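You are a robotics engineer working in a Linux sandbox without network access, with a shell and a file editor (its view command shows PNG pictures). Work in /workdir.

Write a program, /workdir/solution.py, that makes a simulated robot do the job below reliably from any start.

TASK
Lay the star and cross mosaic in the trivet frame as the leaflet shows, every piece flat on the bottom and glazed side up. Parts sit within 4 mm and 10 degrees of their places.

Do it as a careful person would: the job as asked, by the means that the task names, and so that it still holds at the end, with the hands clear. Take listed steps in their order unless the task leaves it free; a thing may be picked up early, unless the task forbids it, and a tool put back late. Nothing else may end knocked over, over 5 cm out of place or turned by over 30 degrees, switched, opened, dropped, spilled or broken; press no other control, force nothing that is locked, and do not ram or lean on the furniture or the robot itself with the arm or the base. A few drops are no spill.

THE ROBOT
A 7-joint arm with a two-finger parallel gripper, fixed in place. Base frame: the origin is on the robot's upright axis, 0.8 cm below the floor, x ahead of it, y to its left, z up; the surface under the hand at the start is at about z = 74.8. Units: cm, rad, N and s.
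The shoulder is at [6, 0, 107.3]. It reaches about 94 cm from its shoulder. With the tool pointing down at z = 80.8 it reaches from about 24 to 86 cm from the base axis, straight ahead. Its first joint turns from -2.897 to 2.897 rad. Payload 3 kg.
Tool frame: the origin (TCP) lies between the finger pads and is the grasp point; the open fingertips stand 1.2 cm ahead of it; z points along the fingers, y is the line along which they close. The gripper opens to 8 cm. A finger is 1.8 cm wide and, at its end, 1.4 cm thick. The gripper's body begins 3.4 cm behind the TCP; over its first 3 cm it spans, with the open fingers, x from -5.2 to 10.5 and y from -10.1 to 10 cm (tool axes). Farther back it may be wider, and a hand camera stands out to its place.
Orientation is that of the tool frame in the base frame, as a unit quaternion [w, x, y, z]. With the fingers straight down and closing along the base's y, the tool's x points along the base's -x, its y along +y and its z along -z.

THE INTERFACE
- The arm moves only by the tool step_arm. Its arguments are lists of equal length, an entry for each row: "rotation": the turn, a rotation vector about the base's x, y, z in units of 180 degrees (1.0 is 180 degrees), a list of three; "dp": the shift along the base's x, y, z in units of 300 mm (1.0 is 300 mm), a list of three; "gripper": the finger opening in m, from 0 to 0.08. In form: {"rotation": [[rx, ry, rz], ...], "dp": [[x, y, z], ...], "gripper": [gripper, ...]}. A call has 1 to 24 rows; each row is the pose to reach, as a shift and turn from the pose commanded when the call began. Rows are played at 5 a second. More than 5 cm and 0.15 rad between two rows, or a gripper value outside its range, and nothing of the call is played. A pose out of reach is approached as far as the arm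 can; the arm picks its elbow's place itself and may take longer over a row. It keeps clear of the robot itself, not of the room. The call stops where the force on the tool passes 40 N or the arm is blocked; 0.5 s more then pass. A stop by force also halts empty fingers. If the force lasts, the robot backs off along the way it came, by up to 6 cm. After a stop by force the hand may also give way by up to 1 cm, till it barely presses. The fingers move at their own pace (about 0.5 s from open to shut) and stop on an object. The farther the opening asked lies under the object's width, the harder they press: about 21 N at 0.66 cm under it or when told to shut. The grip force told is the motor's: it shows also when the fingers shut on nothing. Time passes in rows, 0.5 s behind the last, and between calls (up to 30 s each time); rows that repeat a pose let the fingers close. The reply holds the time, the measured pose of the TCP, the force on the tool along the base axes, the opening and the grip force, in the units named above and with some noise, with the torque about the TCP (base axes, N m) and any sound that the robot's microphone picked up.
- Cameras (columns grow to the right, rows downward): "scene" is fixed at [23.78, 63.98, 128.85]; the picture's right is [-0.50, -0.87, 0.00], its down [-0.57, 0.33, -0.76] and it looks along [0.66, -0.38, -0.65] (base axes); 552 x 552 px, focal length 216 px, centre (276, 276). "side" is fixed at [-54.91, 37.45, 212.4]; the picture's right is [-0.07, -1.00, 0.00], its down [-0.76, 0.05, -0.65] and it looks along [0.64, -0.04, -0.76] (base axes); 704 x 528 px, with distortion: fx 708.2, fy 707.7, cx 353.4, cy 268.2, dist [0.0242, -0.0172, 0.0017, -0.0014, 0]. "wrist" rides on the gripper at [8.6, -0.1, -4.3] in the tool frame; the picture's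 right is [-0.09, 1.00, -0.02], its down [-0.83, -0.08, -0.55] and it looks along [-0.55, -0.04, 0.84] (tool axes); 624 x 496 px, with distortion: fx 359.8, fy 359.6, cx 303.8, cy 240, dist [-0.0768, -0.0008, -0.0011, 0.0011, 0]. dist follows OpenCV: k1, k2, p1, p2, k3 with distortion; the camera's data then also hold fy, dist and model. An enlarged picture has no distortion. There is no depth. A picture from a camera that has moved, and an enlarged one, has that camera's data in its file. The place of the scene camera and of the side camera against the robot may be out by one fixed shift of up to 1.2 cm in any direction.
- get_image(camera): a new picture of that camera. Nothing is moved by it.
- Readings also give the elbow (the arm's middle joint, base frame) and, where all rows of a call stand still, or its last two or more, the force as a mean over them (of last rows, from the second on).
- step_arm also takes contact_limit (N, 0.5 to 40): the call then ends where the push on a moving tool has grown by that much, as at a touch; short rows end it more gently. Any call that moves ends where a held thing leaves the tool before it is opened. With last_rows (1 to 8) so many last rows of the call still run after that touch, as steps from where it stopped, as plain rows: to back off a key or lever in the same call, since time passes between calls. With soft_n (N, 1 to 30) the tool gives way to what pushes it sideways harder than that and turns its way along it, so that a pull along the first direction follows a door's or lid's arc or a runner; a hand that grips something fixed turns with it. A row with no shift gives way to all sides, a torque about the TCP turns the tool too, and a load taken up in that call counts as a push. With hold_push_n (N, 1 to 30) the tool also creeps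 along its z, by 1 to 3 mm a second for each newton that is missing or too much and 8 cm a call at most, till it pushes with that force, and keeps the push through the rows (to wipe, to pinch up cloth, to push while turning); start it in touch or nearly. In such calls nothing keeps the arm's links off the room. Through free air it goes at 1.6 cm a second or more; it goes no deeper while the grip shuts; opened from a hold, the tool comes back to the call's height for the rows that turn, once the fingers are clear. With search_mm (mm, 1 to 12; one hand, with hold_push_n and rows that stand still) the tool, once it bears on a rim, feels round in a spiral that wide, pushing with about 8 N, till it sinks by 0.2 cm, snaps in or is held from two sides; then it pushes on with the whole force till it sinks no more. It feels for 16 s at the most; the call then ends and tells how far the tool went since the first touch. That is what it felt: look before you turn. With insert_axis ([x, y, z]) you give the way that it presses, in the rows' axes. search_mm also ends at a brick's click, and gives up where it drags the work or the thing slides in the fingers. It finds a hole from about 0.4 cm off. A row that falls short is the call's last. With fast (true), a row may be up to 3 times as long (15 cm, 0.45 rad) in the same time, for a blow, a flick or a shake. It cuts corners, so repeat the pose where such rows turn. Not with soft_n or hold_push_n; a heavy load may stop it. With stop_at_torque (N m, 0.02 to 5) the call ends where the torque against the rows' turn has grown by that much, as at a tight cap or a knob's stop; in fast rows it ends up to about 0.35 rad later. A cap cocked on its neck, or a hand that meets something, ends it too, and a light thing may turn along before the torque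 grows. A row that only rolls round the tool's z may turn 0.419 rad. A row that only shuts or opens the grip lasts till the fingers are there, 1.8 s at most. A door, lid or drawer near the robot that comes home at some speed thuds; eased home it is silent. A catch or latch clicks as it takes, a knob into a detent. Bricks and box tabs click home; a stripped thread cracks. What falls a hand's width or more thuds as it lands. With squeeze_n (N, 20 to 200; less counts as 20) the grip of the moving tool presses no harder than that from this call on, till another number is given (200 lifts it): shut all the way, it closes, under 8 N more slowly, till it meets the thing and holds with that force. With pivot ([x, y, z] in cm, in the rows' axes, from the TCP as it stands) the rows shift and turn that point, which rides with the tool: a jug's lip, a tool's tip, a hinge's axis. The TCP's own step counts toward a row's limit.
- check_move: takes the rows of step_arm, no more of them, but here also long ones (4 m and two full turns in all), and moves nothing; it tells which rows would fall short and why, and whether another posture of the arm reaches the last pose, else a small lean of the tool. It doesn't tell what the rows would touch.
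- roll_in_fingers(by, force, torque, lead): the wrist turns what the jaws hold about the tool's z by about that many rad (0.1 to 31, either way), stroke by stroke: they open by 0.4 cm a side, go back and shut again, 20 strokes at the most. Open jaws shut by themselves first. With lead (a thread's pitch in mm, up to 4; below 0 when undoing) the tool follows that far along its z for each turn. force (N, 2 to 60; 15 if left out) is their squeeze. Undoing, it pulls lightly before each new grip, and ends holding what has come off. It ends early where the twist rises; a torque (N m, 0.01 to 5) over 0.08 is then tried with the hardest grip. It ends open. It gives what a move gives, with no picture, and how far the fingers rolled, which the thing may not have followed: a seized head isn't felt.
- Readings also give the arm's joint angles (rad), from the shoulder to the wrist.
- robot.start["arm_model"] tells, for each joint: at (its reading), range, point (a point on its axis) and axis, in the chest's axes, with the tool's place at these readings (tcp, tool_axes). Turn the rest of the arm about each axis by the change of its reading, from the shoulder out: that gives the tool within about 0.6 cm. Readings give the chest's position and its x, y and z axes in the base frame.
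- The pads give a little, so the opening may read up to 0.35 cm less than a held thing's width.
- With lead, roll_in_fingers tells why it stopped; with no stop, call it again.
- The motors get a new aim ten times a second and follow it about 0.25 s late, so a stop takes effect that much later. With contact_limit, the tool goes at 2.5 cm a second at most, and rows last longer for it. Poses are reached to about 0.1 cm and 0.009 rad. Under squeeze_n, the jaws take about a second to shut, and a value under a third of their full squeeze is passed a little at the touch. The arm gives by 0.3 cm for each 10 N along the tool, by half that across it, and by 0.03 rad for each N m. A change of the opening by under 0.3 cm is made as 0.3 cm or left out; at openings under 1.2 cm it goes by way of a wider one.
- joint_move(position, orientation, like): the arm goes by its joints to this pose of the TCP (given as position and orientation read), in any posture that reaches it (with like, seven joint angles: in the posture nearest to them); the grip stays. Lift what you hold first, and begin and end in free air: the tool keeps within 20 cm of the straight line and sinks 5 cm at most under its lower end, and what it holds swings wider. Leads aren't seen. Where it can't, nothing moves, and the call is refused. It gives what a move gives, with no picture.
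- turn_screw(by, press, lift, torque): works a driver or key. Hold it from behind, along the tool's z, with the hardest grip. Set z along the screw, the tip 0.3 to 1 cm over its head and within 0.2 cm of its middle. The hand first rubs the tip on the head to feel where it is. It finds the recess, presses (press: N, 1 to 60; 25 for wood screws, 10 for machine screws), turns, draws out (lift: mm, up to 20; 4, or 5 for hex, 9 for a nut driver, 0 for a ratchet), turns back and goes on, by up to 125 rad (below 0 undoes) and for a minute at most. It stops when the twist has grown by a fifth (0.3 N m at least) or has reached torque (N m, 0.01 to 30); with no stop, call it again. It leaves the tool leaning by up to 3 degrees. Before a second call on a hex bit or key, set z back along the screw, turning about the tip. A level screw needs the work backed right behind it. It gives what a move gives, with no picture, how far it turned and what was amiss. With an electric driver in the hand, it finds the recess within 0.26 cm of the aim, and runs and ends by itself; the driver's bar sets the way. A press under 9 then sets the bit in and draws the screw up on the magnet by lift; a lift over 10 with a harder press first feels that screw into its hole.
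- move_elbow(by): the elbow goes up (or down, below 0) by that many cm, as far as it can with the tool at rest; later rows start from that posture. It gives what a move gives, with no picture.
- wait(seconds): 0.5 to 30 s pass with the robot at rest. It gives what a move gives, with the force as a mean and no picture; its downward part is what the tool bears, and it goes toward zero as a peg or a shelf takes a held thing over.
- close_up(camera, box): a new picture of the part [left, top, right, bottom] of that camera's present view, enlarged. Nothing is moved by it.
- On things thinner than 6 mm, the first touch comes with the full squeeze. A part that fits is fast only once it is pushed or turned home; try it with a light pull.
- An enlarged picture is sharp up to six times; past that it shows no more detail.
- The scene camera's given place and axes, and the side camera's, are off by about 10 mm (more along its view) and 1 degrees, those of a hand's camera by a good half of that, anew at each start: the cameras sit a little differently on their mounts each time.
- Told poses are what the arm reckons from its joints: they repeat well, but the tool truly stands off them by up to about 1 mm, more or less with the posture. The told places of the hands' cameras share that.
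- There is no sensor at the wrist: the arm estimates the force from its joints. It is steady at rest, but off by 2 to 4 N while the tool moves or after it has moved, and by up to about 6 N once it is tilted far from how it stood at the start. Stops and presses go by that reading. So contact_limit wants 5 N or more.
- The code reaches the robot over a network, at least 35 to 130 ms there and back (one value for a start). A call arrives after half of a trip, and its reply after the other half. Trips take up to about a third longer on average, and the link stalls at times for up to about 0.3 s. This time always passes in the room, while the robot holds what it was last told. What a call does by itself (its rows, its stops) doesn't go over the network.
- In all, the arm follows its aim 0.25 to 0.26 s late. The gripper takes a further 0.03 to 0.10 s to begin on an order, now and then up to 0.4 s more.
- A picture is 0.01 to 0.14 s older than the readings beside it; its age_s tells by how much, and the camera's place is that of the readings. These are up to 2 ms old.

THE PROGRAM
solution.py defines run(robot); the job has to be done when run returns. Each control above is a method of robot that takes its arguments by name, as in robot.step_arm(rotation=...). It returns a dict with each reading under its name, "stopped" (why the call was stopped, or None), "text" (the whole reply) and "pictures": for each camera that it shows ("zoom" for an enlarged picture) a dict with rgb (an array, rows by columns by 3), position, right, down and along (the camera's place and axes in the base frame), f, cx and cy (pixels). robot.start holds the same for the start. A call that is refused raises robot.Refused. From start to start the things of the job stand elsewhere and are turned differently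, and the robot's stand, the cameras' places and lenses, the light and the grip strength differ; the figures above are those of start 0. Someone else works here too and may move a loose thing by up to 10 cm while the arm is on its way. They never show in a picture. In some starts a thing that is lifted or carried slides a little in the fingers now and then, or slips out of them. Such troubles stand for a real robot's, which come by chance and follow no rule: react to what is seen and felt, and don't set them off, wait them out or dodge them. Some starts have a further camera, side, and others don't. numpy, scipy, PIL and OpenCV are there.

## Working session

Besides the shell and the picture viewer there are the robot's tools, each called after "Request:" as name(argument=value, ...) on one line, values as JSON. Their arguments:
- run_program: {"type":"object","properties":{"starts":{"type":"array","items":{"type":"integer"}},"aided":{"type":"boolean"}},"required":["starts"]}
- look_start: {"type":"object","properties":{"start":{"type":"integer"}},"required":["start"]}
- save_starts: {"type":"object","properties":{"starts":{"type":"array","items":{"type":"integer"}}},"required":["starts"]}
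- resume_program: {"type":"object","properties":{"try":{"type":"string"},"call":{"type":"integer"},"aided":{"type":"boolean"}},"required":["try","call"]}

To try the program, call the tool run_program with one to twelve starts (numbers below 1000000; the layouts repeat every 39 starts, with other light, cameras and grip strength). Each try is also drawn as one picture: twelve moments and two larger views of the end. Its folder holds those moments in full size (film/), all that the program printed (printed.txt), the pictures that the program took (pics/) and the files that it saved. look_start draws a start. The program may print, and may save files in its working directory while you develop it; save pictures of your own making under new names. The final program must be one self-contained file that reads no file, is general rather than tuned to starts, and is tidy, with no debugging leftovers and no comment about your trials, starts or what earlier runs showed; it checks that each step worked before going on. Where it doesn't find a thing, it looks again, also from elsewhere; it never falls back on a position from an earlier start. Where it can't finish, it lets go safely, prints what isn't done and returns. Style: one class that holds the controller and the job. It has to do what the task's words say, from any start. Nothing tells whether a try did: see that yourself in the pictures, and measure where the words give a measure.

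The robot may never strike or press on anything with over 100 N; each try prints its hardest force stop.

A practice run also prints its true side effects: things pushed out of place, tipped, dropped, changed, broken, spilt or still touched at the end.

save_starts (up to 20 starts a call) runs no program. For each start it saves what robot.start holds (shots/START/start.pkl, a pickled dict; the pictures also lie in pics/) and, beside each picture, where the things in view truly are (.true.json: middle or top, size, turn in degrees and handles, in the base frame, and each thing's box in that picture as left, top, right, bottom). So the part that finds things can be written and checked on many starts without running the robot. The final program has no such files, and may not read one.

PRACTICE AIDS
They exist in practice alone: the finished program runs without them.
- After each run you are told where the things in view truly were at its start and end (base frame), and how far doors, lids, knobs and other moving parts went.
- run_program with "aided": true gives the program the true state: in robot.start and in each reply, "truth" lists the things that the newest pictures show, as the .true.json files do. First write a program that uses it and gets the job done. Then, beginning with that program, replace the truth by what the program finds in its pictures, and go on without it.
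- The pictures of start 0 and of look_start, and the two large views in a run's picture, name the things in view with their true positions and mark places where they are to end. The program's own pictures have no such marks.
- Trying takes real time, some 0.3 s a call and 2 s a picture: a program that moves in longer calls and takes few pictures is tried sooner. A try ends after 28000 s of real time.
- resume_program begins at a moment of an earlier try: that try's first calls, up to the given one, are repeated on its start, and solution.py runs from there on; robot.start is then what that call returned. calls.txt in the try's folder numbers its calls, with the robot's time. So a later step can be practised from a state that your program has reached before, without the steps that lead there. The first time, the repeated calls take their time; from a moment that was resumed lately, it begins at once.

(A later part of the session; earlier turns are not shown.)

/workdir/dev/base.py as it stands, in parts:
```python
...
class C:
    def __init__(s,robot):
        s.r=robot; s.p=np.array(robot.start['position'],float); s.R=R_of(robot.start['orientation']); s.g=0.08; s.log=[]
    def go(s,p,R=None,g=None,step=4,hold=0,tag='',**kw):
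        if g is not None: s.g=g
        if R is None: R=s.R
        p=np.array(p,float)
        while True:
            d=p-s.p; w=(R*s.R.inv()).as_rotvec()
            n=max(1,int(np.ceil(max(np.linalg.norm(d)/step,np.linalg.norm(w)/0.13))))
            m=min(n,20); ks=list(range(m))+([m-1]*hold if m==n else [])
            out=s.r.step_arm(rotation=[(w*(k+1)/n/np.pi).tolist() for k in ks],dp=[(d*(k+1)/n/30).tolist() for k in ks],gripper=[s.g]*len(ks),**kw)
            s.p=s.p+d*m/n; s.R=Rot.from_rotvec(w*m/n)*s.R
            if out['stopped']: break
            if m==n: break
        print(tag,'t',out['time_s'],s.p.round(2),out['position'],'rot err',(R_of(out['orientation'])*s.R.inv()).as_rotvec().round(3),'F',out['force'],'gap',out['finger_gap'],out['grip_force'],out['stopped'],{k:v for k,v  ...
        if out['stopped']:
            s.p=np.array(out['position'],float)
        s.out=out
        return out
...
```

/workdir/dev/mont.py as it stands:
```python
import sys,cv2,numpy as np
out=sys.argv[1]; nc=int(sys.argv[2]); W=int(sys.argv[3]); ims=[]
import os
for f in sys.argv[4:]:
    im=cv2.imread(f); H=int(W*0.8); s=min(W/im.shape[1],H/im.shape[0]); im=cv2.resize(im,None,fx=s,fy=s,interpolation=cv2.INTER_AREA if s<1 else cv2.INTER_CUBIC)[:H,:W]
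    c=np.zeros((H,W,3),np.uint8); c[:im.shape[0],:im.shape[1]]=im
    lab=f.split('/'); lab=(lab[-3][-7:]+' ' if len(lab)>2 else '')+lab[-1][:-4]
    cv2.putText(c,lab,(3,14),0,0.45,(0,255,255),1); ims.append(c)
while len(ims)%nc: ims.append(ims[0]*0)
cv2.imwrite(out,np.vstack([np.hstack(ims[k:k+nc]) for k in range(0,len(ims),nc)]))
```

View /workdir/dev/m.png

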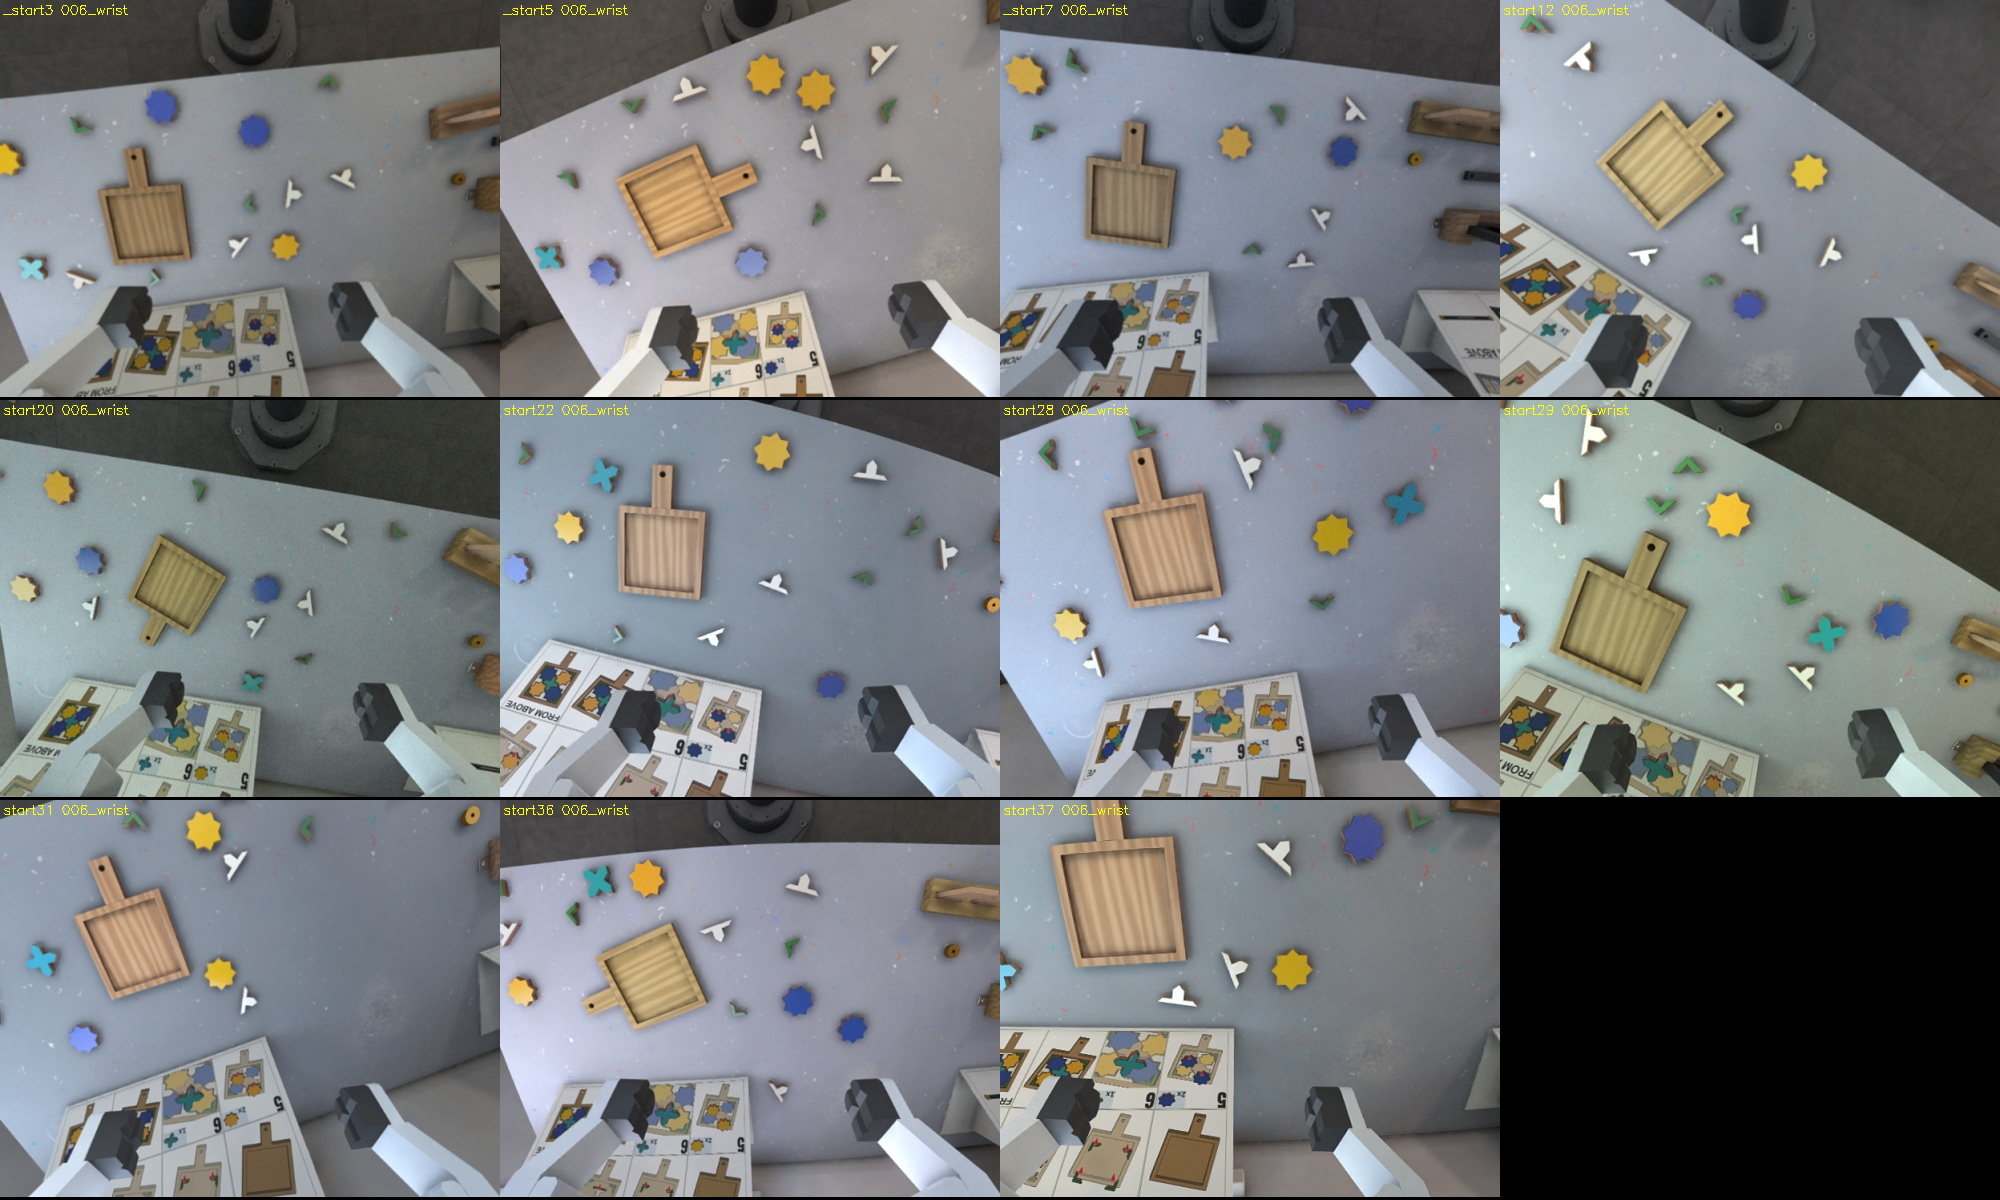

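View /workdir/dev/m2.png

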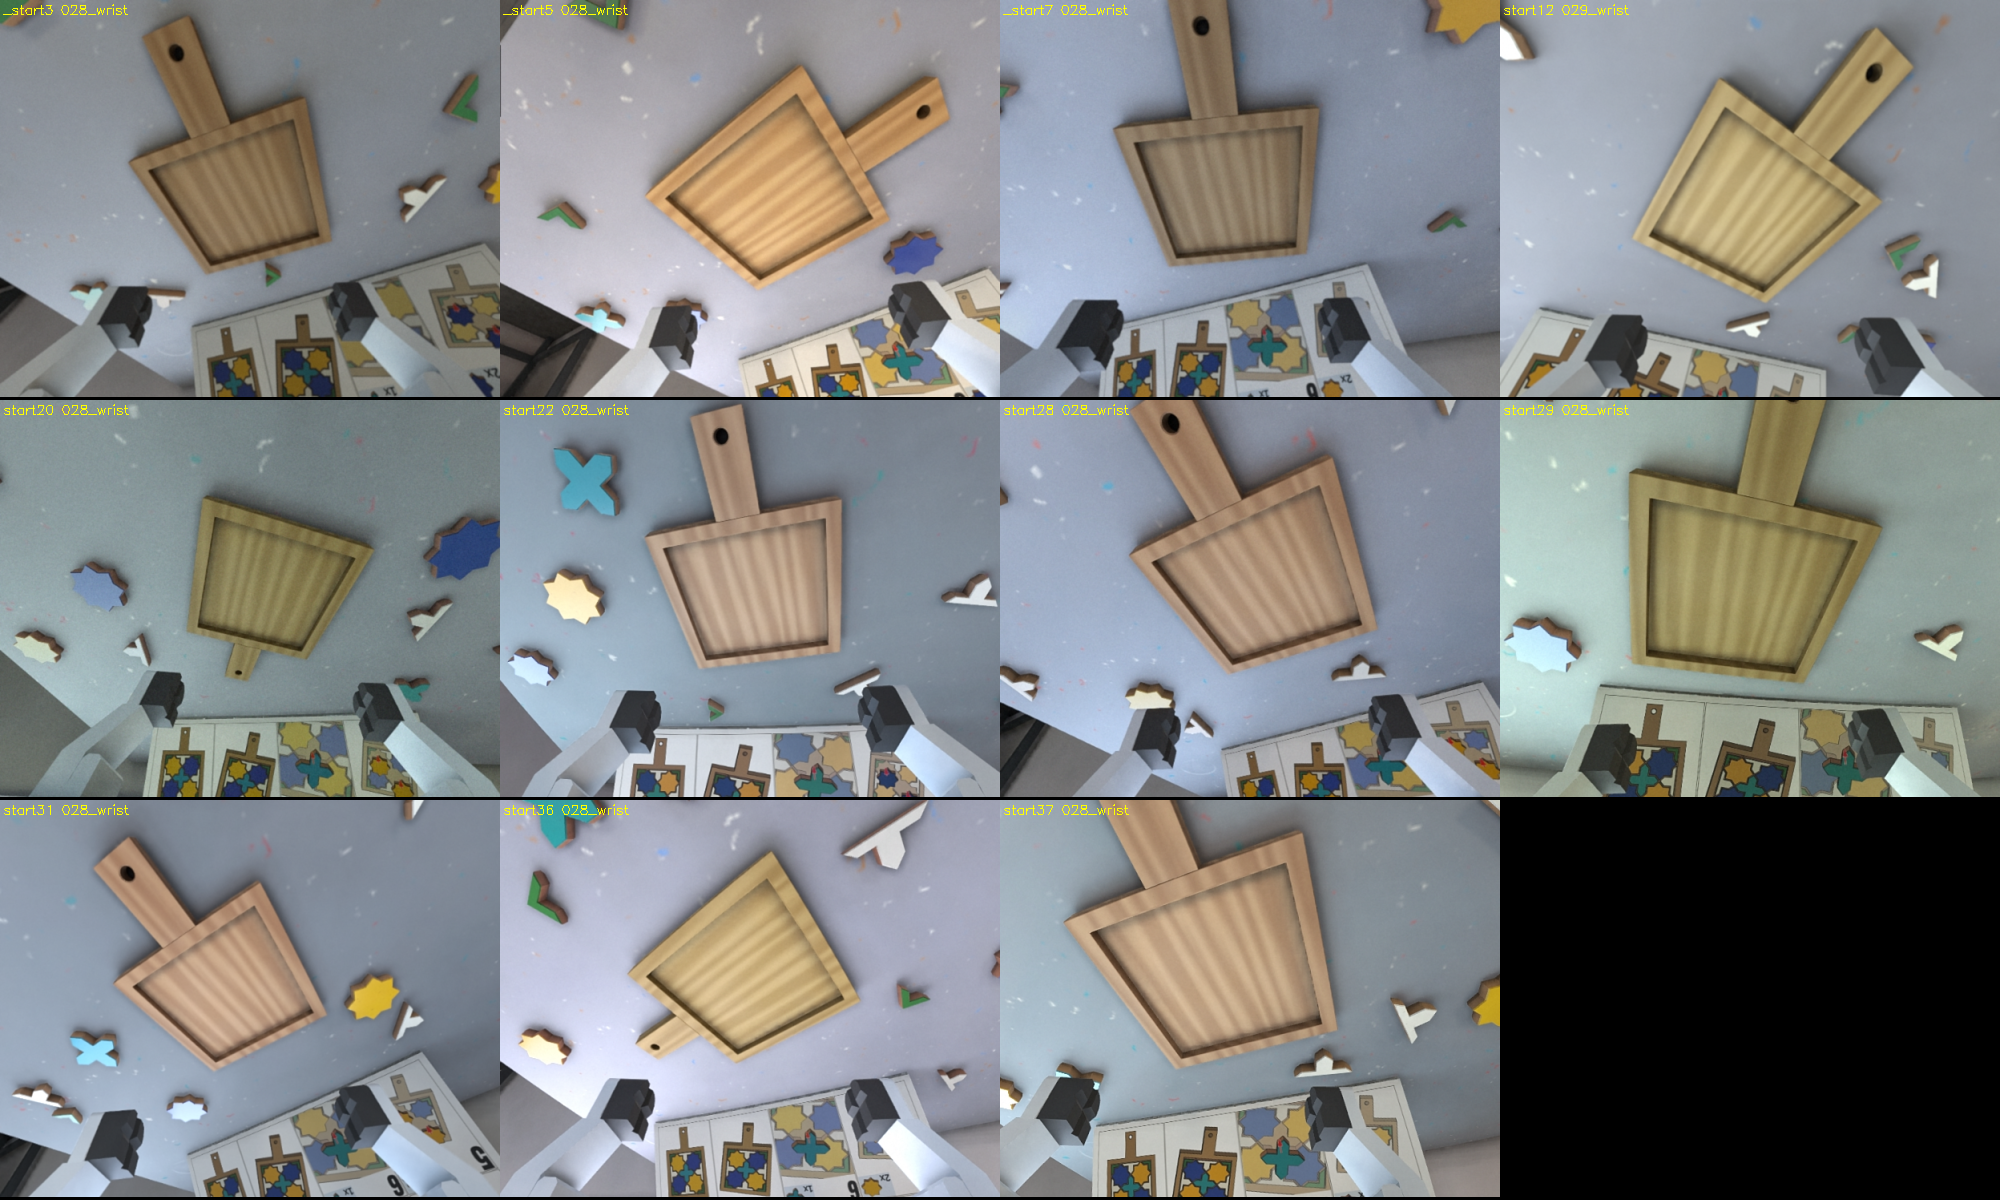

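```bash
cd /workdir; cat > dev/t1.py <<'E'
import pickle,cv2,numpy as np
L=pickle.load(open('runs/006_start0/log.pkl','rb'))
ims=[]
for i,o in enumerate(L):
    p=list(o['pictures'].values())[0]
    print(i,o['tag'],list(o['pictures']),p['rgb'].shape,round(p['f']),end=' | ')
    if 'hover' in o['tag'] or ('shut' in o['tag'] and len(ims)<10):
        im=cv2.resize(p['rgb'][:,:,::-1],(500,398)); cv2.putText(im,str(i)+o['tag'],(3,14),0,0.5,(0,255,255),1); ims.append(im)
print({k:v for k,v in p.items() if k!='rgb'}); print(o['truth'][:2]); print(o['arm']['position'],o['arm']['orientation'])
ims=ims[:12]
while len(ims)%4: ims.append(ims[0]*0)
cv2.imwrite('dev/m.png',np.vstack([np.hstack(ims[k:k+4]) for k in range(0,len(ims),4)]))
E
python dev/t1.py; ls runs/006_start0/film runs/007_start1/film; python dev/mont.py dev/m2.png 3 640 $(ls runs/007_start1/film/* | head -3)  $(ls runs/006_start0/film/* | head -3)
```

```text
0 f ['zoom'] (497, 624, 3) 843 | 1 f ['zoom'] (497, 624, 3) 1684 | 2 f ['zoom'] (497, 624, 3) 1465 | 3 corner open ['wrist'] (496, 624, 3) 360 | 4 corner shut ['wrist'] (496, 624, 3) 360 | 5 corner lifted ['wrist'] (496, 624, 3) 360 | 6 corner hover ['wrist'] (496, 624, 3) 360 | 7 corner down ['wrist'] (496, 624, 3) 360 | 8 corner after ['wrist'] (496, 624, 3) 360 | 9 corner2 open ['wrist'] (496, 624, 3) 360 | 10 corner2 shut ['wrist'] (496, 624, 3) 360 | 11 corner2 lifted ['wrist'] (496, 624, 3) 360 | 12 corner2 hover ['wrist'] (496, 624, 3) 360 | 13 corner2 down ['wrist'] (496, 624, 3) 360 | 14 corner2 after ['wrist'] (496, 624, 3) 360 | 15 edge open ['wrist'] (496, 624, 3) 360 | 16 edge shut ['wrist'] (496, 624, 3) 360 | 17 edge lifted ['wrist'] (496, 624, 3) 360 | 18 edge hover ['wrist'] (496, 624, 3) 360 | 19 edge down ['wrist'] (496, 624, 3) 360 | 20 edge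 after ['wrist'] (496, 624, 3) 360 | 21 edge2 open ['wrist'] (496, 624, 3) 360 | 22 edge2 shut ['wrist'] (496, 624, 3) 360 | 23 edge2 lifted ['wrist'] (496, 624, 3) 360 | 24 edge2 hover ['wrist'] (496, 624, 3) 360 | 25 edge2 down ['wrist'] (496, 624, 3) 360 | 26 edge2 after ['wrist'] (496, 624, 3) 360 | 27 star open ['wrist'] (496, 624, 3) 360 | 28 star shut ['wrist'] (496, 624, 3) 360 | 29 star lifted ['wrist'] (496, 624, 3) 360 | 30 star hover ['wrist'] (496, 624, 3) 360 | 31 star down ['wrist'] (496, 624, 3) 360 | 32 star after ['wrist'] (496, 624, 3) 360 | 33 star2 open ['wrist'] (496, 624, 3) 360 | 34 star2 shut ['wrist'] (496, 624, 3) 360 | 35 star2 lifted ['wrist'] (496, 624, 3) 360 | 36 star2 hover ['wrist'] (496, 624, 3) 360 | 37 star2 down ['wrist'] (496, 624, 3) 360 | 38 star2 after ['wrist'] (496, 624, 3) 360 | 39 cross open ['wrist'] (496, 624, 3) 360 | 40 cross shut ['wrist'] (496, 624, 3) 360 | 41 cross lifted ['wrist'] (496, 624, 3) 360 | 42 cross hover ['wrist'] (496, 624, 3) 360 | 43 cross down ['wrist'] (496, 624, 3) 360 | 44 cross after ['wrist'] (496, 624, 3) 360 | {'position': array([50.91, 26.77, 86.32]), 'right': array([-0.1864,  0.9824,  0.0137]), 'down': array([0.8224, 0.1484, 0.5492]), 'along': array([ 0.5375,  0.1136, -0.8356]), 'f': 359.8, 'cx': 303.8, 'cy': 240.0, 'fy': 359.6, 'dist': array([-0.0768, -0.0008, -0.0011,  0.0011,  0.    ]), 'model': 'radial', 'age_s': 0.079}
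[{'name': 'trivet frame', 'centre': [57.5, 26.3, 75.6], 'size': [15.0, 21.9, 1.6], 'yaw': -29.0, 'tilt': 0, 'foot_top_z': [74.9, 76.4]}, {'name': 'corner piece', 'centre': [61.1, 22.9, 76.2], 'size': [2.8, 2.8, 1.2], 'yaw': 62.0, 'tilt': 0, 'foot_top_z': [75.6, 76.8]}]
[59.12, 29.26, 82.07] [0.001, -0.138, 0.99, 0.0]
runs/006_start0/film:
00_0s.png
01_13s.png
02_25s.png
03_37s.png
04_48s.png
05_60s.png
06_72s.png
07_85s.png
08_96s.png
09_108s.png
10_121s.png
11_130s.png

runs/007_start1/film:
00_0s.png
01_7s.png
02_7s.png
03_12s.png
04_19s.png
05_19s.png
06_25s.png
07_25s.png
08_31s.png
09_38s.png
10_38s.png
11_38s.png
```

View /workdir/dev/m.png

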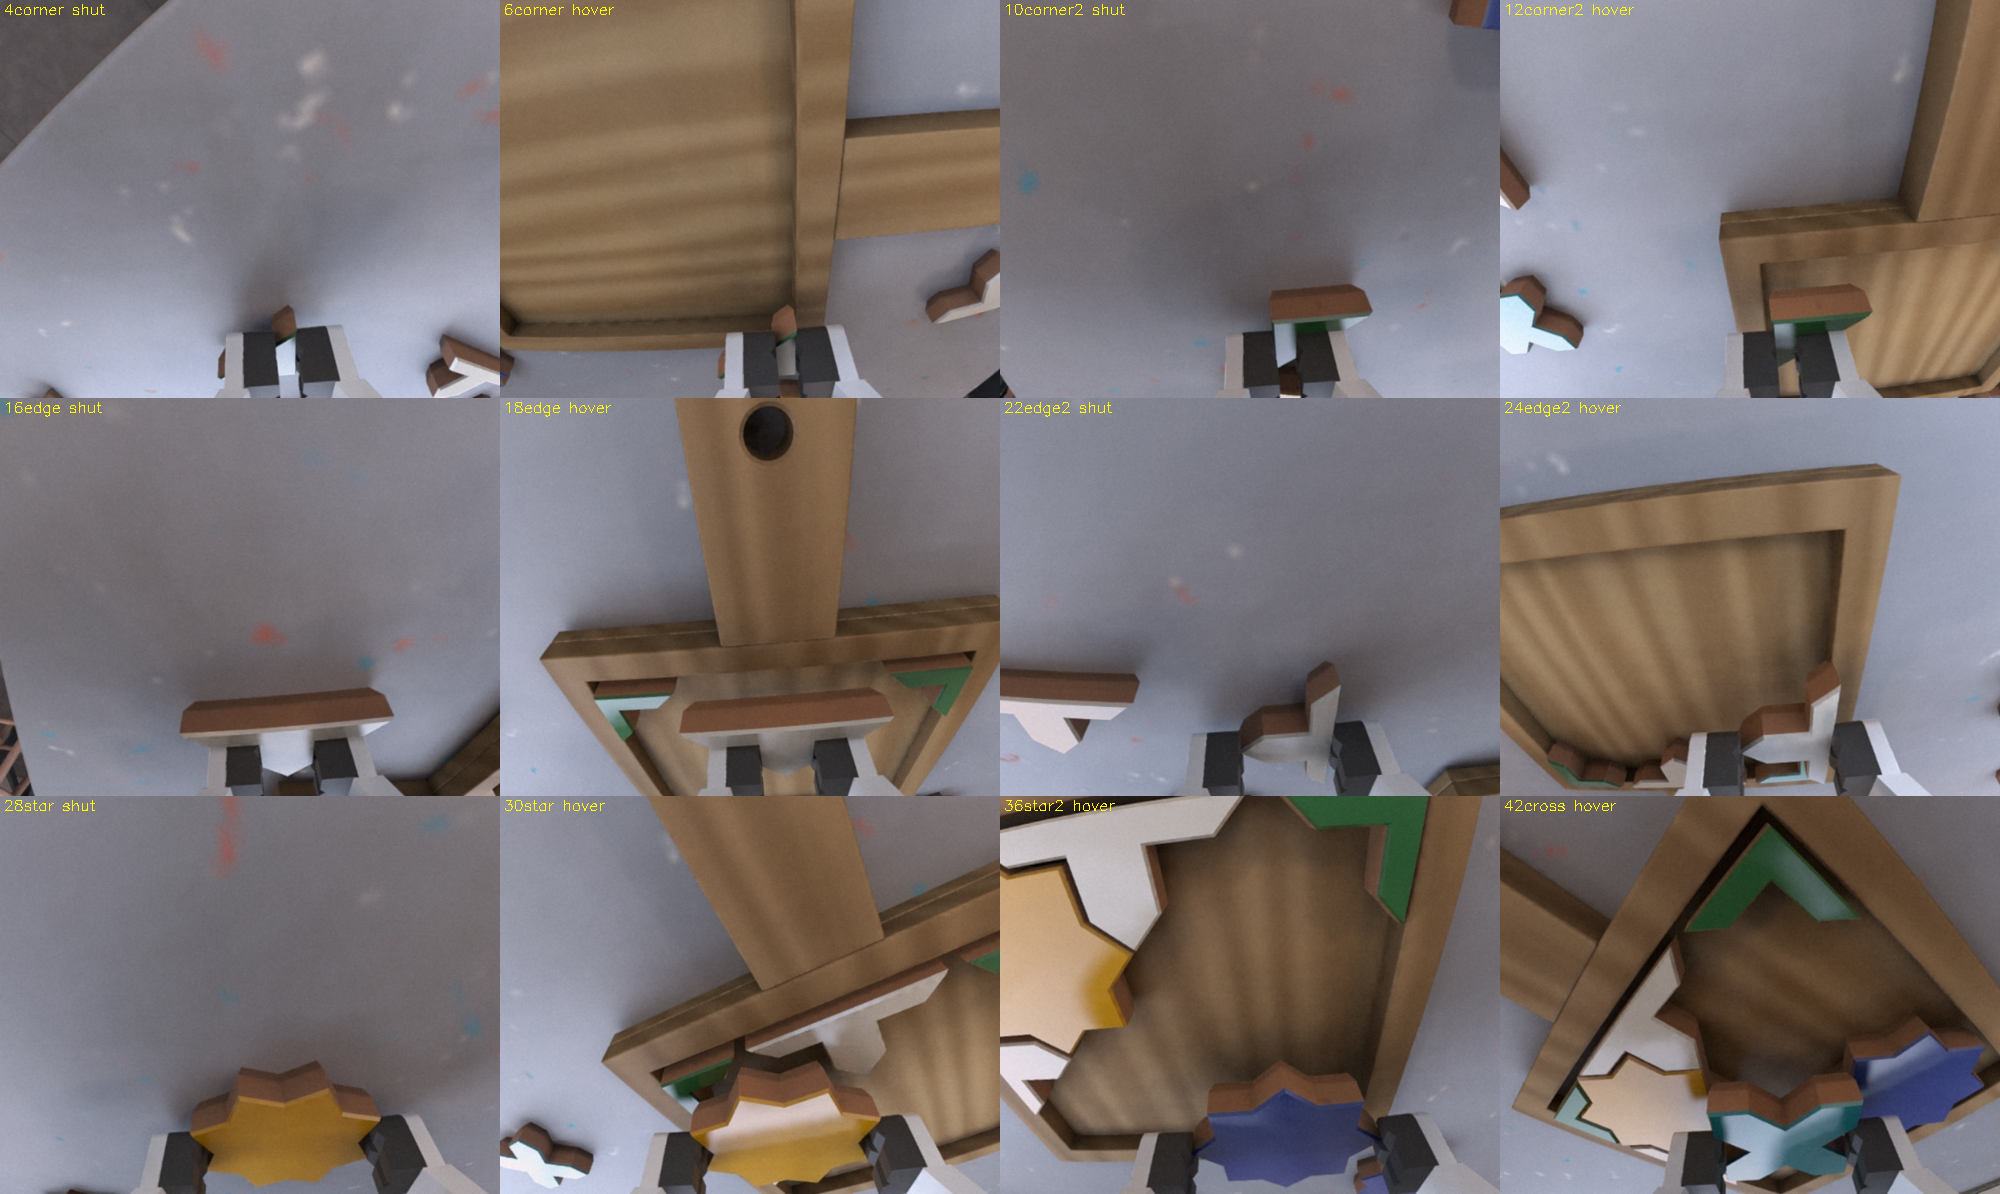

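View /workdir/dev/m2.png

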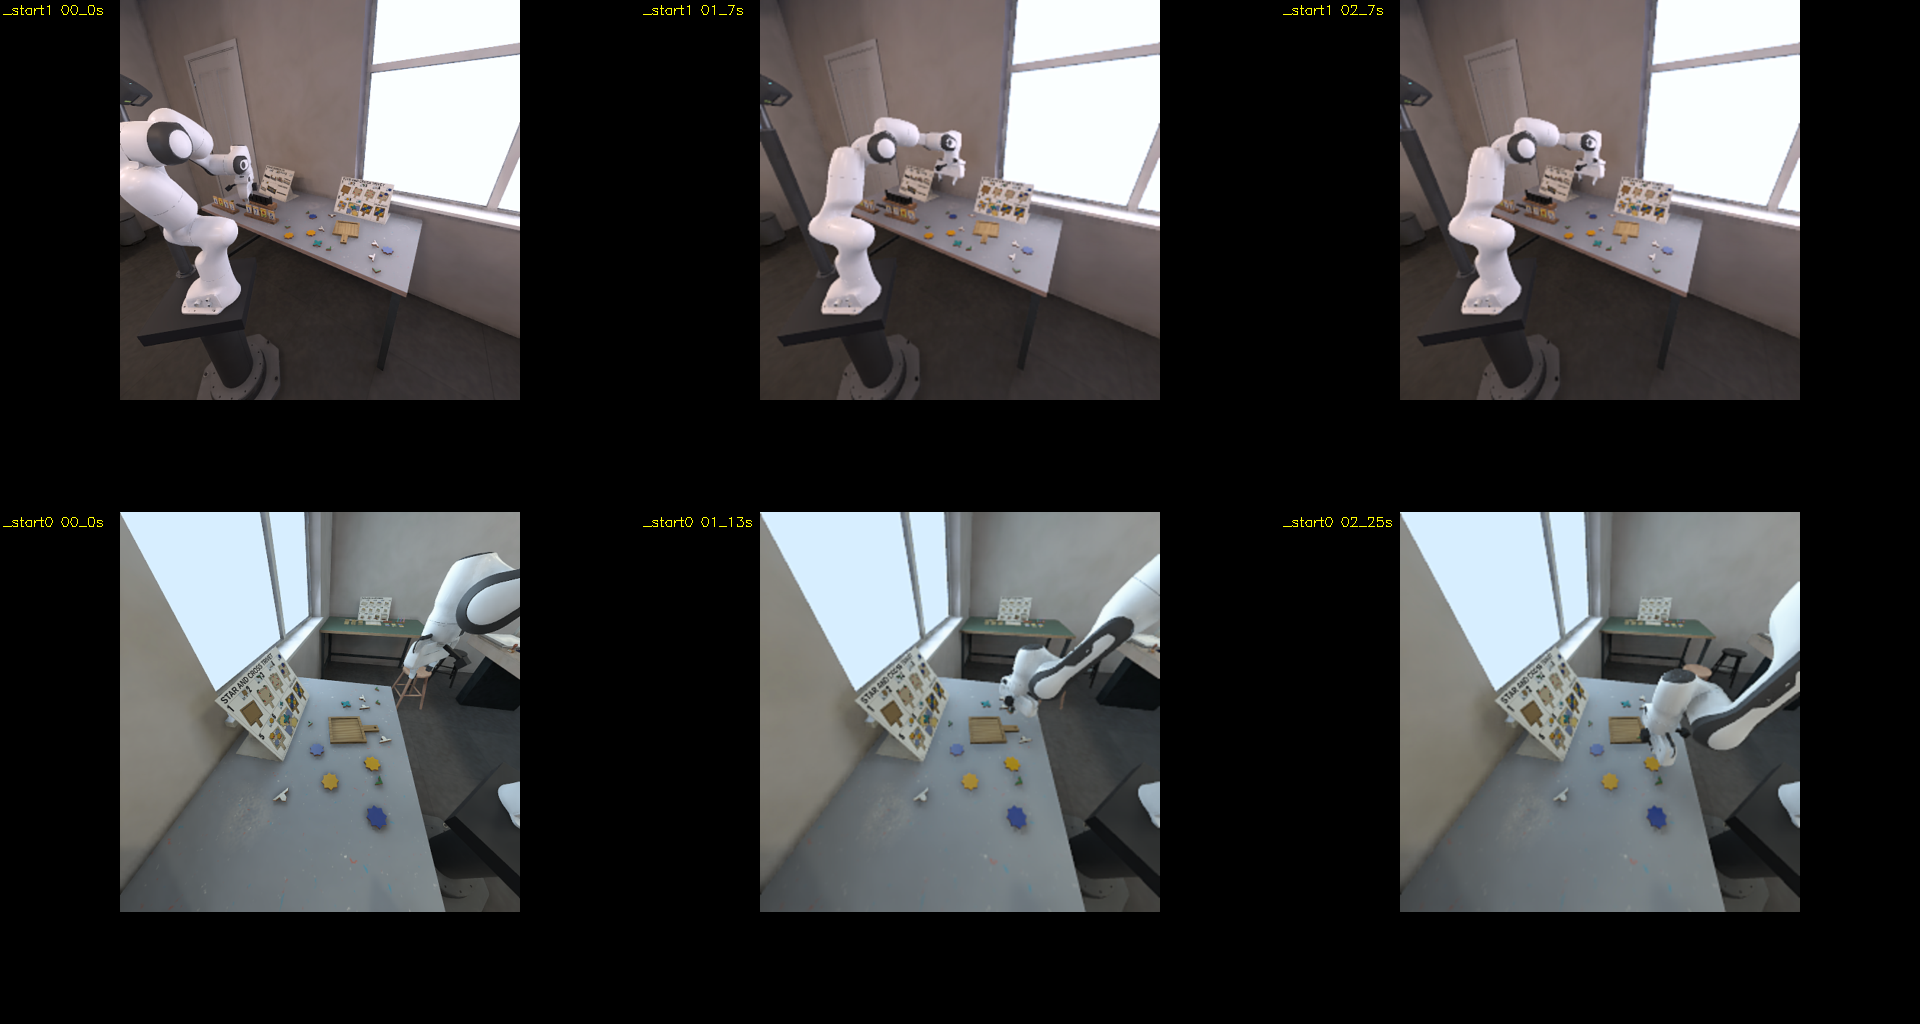

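```bash
cd /workdir; cat > dev/t2.py <<'E'
import pickle,json,numpy as np
from scipy.spatial.transform import Rotation as Rot
for n in range(39):
    st=pickle.load(open(f'shots/{n}/start.pkl','rb')); T=json.load(open(f'shots/{n}/pics/000_scene.true.json'))['things']
    sc=st['pictures']['scene']; h=sc['position']+sc['along']*(74.5-sc['position'][2])/sc['along'][2]
    az=lambda p: np.degrees(np.arctan2(p[1],p[0]-6)); r=lambda p: np.hypot(p[0]-6,p[1])
    P=[t for t in T if any(k in t['name'] for k in ['piece','star','cross']) and 'leaflet' not in t['name']]
    q=st['orientation']; R=Rot.from_quat([*q[1:],q[0]]).as_matrix()
    w=st['pictures']['wrist']; m=R.T@(w['position']-st['position']); C=R.T@np.c_[w['right'],w['down'],w['along']]
    X=C.T@(np.array([0,0,.7])-m); 
    print(n,'st r%.0f az%.0f z%.0f'%(r(st['position']),az(st['position']),st['position'][2]),np.round(q,1).tolist(),'hint %.0f'%az(h),'fr az%.0f r%.0f'%(az(T[0]['centre']),r(T[0]['centre'])),'az %.0f..%.0f'%(min(az(t['centre']) for t in P),max(az(t['centre']) for t in P)),'rmin %.0f'%min(r(t['centre']) for t in P),[(t['name'][:3],round(r(t['centre']))) for t in P if r(t['centre'])>80],'row %.0f'%(w['cy']+w['f']*X[1]/X[2]))
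print(sorted({t['name'] for t in P}))
E
python dev/t2.py
```

```text
0 st r44 az10 z102 [0.0, 0.0, 1.0, 0.0] hint 24 fr az27 r58 az -6..63 rmin 45 [] row 420
1 st r37 az75 z104 [-0.0, 0.0, 1.0, -0.0] hint 56 fr az27 r73 az -0..59 rmin 46 [('sta', 84), ('edg', 82), ('edg', 80)] row 391
2 st r49 az75 z100 [0.0, 0.0, 1.0, 0.0] hint 3 fr az57 r61 az 27..92 rmin 45 [] row 413
3 st r40 az23 z101 [0.0, -0.0, 1.0, 0.0] hint 32 fr az15 r67 az -7..54 rmin 43 [('cor', 82), ('edg', 87), ('cro', 88)] row 384
4 st r44 az40 z101 [0.0, 0.0, 1.0, 0.0] hint 39 fr az27 r63 az 5..73 rmin 49 [('cor', 81), ('cro', 82)] row 416
5 st r43 az-16 z103 [0.0, -0.0, 1.0, 0.0] hint 18 fr az27 r61 az 5..66 rmin 41 [('sta', 80), ('cro', 82)] row 402
6 st r48 az77 z108 [0.0, -0.0, 1.0, 0.0] hint 57 fr az35 r54 az 3..76 rmin 40 [] row 424
7 st r48 az-3 z102 [0.0, 0.0, 1.0, 0.0] hint 78 fr az31 r64 az 1..74 rmin 47 [('edg', 88)] row 374
8 st r43 az24 z98 [0.0, -0.0, 1.0, 0.0] hint 40 fr az28 r52 az -3..80 rmin 32 [] row 349
9 st r47 az89 z103 [0.0, 0.0, 1.0, 0.0] hint 38 fr az35 r55 az 10..75 rmin 42 [] row 428
10 st r53 az71 z104 [0.0, 0.0, 1.0, 0.0] hint 56 fr az41 r52 az 5..89 rmin 37 [] row 372
11 st r48 az-1 z100 [0.0, 0.0, 1.0, 0.0] hint 39 fr az31 r59 az -7..65 rmin 43 [('edg', 83), ('cor', 82)] row 351
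12 st r54 az98 z97 [-0.0, 0.0, 1.0, -0.0] hint 80 fr az60 r53 az 14..87 rmin 37 [('sta', 81)] row 410
13 st r39 az67 z99 [0.0, 0.0, 1.0, 0.0] hint 15 fr az35 r52 az 13..74 rmin 36 [] row 416
14 st r44 az47 z103 [0.0, 0.0, 1.0, 0.0] hint 43 fr az29 r55 az -5..73 rmin 39 [] row 446
15 st r47 az-12 z104 [0.0, 0.0, 1.0, 0.0] hint 15 fr az30 r66 az 2..59 rmin 45 [('edg', 81)] row 409
16 st r45 az84 z101 [0.0, 0.0, 1.0, 0.0] hint 47 fr az29 r55 az -8..64 rmin 40 [] row 426
17 st r43 az54 z98 [0.0, 0.0, 1.0, 0.0] hint 48 fr az37 r62 az 10..70 rmin 43 [('sta', 84)] row 385
18 st r46 az55 z107 [0.0, 0.0, 1.0, 0.0] hint 43 fr az28 r65 az 6..61 rmin 47 [('edg', 86), ('edg', 85), ('cor', 87), ('edg', 82)] row 422
19 st r47 az71 z103 [0.0, 0.0, 1.0, 0.0] hint 38 fr az14 r62 az -11..63 rmin 42 [('cor', 80), ('edg', 85)] row 362
20 st r52 az56 z107 [0.0, 0.0, 1.0, 0.0] hint 67 fr az39 r68 az 6..81 rmin 47 [('sta', 82), ('cro', 83)] row 378
21 st r36 az81 z100 [0.0, 0.0, 1.0, 0.0] hint 4 fr az29 r55 az -5..72 rmin 43 [] row 359
22 st r52 az60 z104 [0.0, 0.0, 1.0, 0.0] hint 26 fr az41 r54 az 11..87 rmin 40 [('sta', 81)] row 409
23 st r47 az4 z105 [0.0, 0.0, 1.0, 0.0] hint 57 fr az30 r66 az 2..73 rmin 37 [] row 406
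24 st r49 az68 z106 [0.0, 0.0, 1.0, 0.0] hint 39 fr az36 r58 az 3..70 rmin 40 [('edg', 82)] row 420
25 st r43 az35 z105 [-0.0, 0.0, 1.0, 0.0] hint 63 fr az12 r54 az -23..60 rmin 37 [('sta', 81)] row 369
26 st r47 az-0 z98 [0.0, 0.0, 1.0, 0.0] hint 18 fr az15 r62 az -11..46 rmin 40 [('sta', 84), ('cor', 84)] row 403
27 st r48 az-23 z100 [-0.0, 0.0, 1.0, 0.0] hint -12 fr az14 r57 az -17..58 rmin 35 [] row 430
28 st r53 az67 z101 [0.0, 0.0, 1.0, 0.0] hint 29 fr az15 r55 az -8..54 rmin 34 [('edg', 83)] row 385
29 st r52 az49 z102 [0.0, 0.0, 1.0, 0.0] hint 59 fr az59 r66 az 29..93 rmin 43 [] row 425
30 st r45 az74 z100 [-0.0, 0.0, 1.0, -0.0] hint 37 fr az15 r55 az -15..51 rmin 34 [('edg', 80)] row 370
31 st r39 az-14 z109 [0.0, 0.0, 1.0, 0.0] hint -16 fr az-28 r53 az -54..11 rmin 31 [] row 391
32 st r43 az8 z102 [0.0, 0.0, 1.0, 0.0] hint 25 fr az22 r61 az -15..60 rmin 35 [('edg', 86)] row 371
33 st r35 az8 z105 [0.0, -0.0, 1.0, 0.0] hint -11 fr az18 r58 az -13..48 rmin 36 [] row 425
34 st r35 az-18 z103 [0.0, 0.0, 1.0, 0.0] hint 28 fr az25 r59 az -2..60 rmin 38 [('sta', 86)] row 376
35 st r48 az45 z107 [0.0, 0.0, 1.0, 0.0] hint 30 fr az27 r52 az -12..63 rmin 32 [] row 392
36 st r50 az7 z103 [-0.0, 0.0, 1.0, 0.0] hint 48 fr az29 r67 az 2..64 rmin 46 [('edg', 86)] row 379
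37 st r46 az70 z98 [0.0, 0.0, 1.0, 0.0] hint 51 fr az28 r52 az 0..80 rmin 31 [] row 387
38 st r52 az49 z100 [0.0, -0.0, 1.0, -0.0] hint 8 fr az22 r64 az -4..56 rmin 46 [('sta', 84), ('sta', 82)] row 415
['corner piece', 'cross piece', 'edge piece', 'star piece']
```

```bash
cd /workdir; cat > dev/t3.py <<'E'
import pickle,json,numpy as np,cv2
ims=[]
for n in range(39):
    st=pickle.load(open(f'shots/{n}/start.pkl','rb'))
    for cam in ['side','scene']:
        if cam not in st['pictures']: continue
        w=st['pictures'][cam]
        def pr(P):
            Q=np.array(st['position'])+np.array(P)*[-1,1,-1]-w['position']; z=Q@w['along']; return np.array([w['cx']+w['f']*Q@w['right']/z,w['cy']+w['f']*Q@w['down']/z]),w['f']/z
        c,k=pr([2,0,-6])
        H,W=w['rgb'].shape[:2]
        if k>0 and 12*k<c[0]<W-12*k and 12*k<c[1]<H-12*k:
            s=400/(32*k); M=np.array([[s,0,200-s*c[0]],[0,s,200-s*c[1]]]); im=cv2.warpAffine(w['rgb'][:,:,::-1],M,(400,400),flags=cv2.INTER_CUBIC)
            cv2.putText(im,f'{n} {cam} {k:.1f}',(3,14),0,0.5,(0,255,255),1); ims.append((k,im))
ims=[i for k,i in sorted(ims,key=lambda a:-a[0])][:10]
cv2.imwrite('dev/m.png',np.vstack([np.hstack(ims[k:k+5]) for k in range(0,len(ims),5)]))
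E
python dev/t3.py
```

```text
(no output)
```

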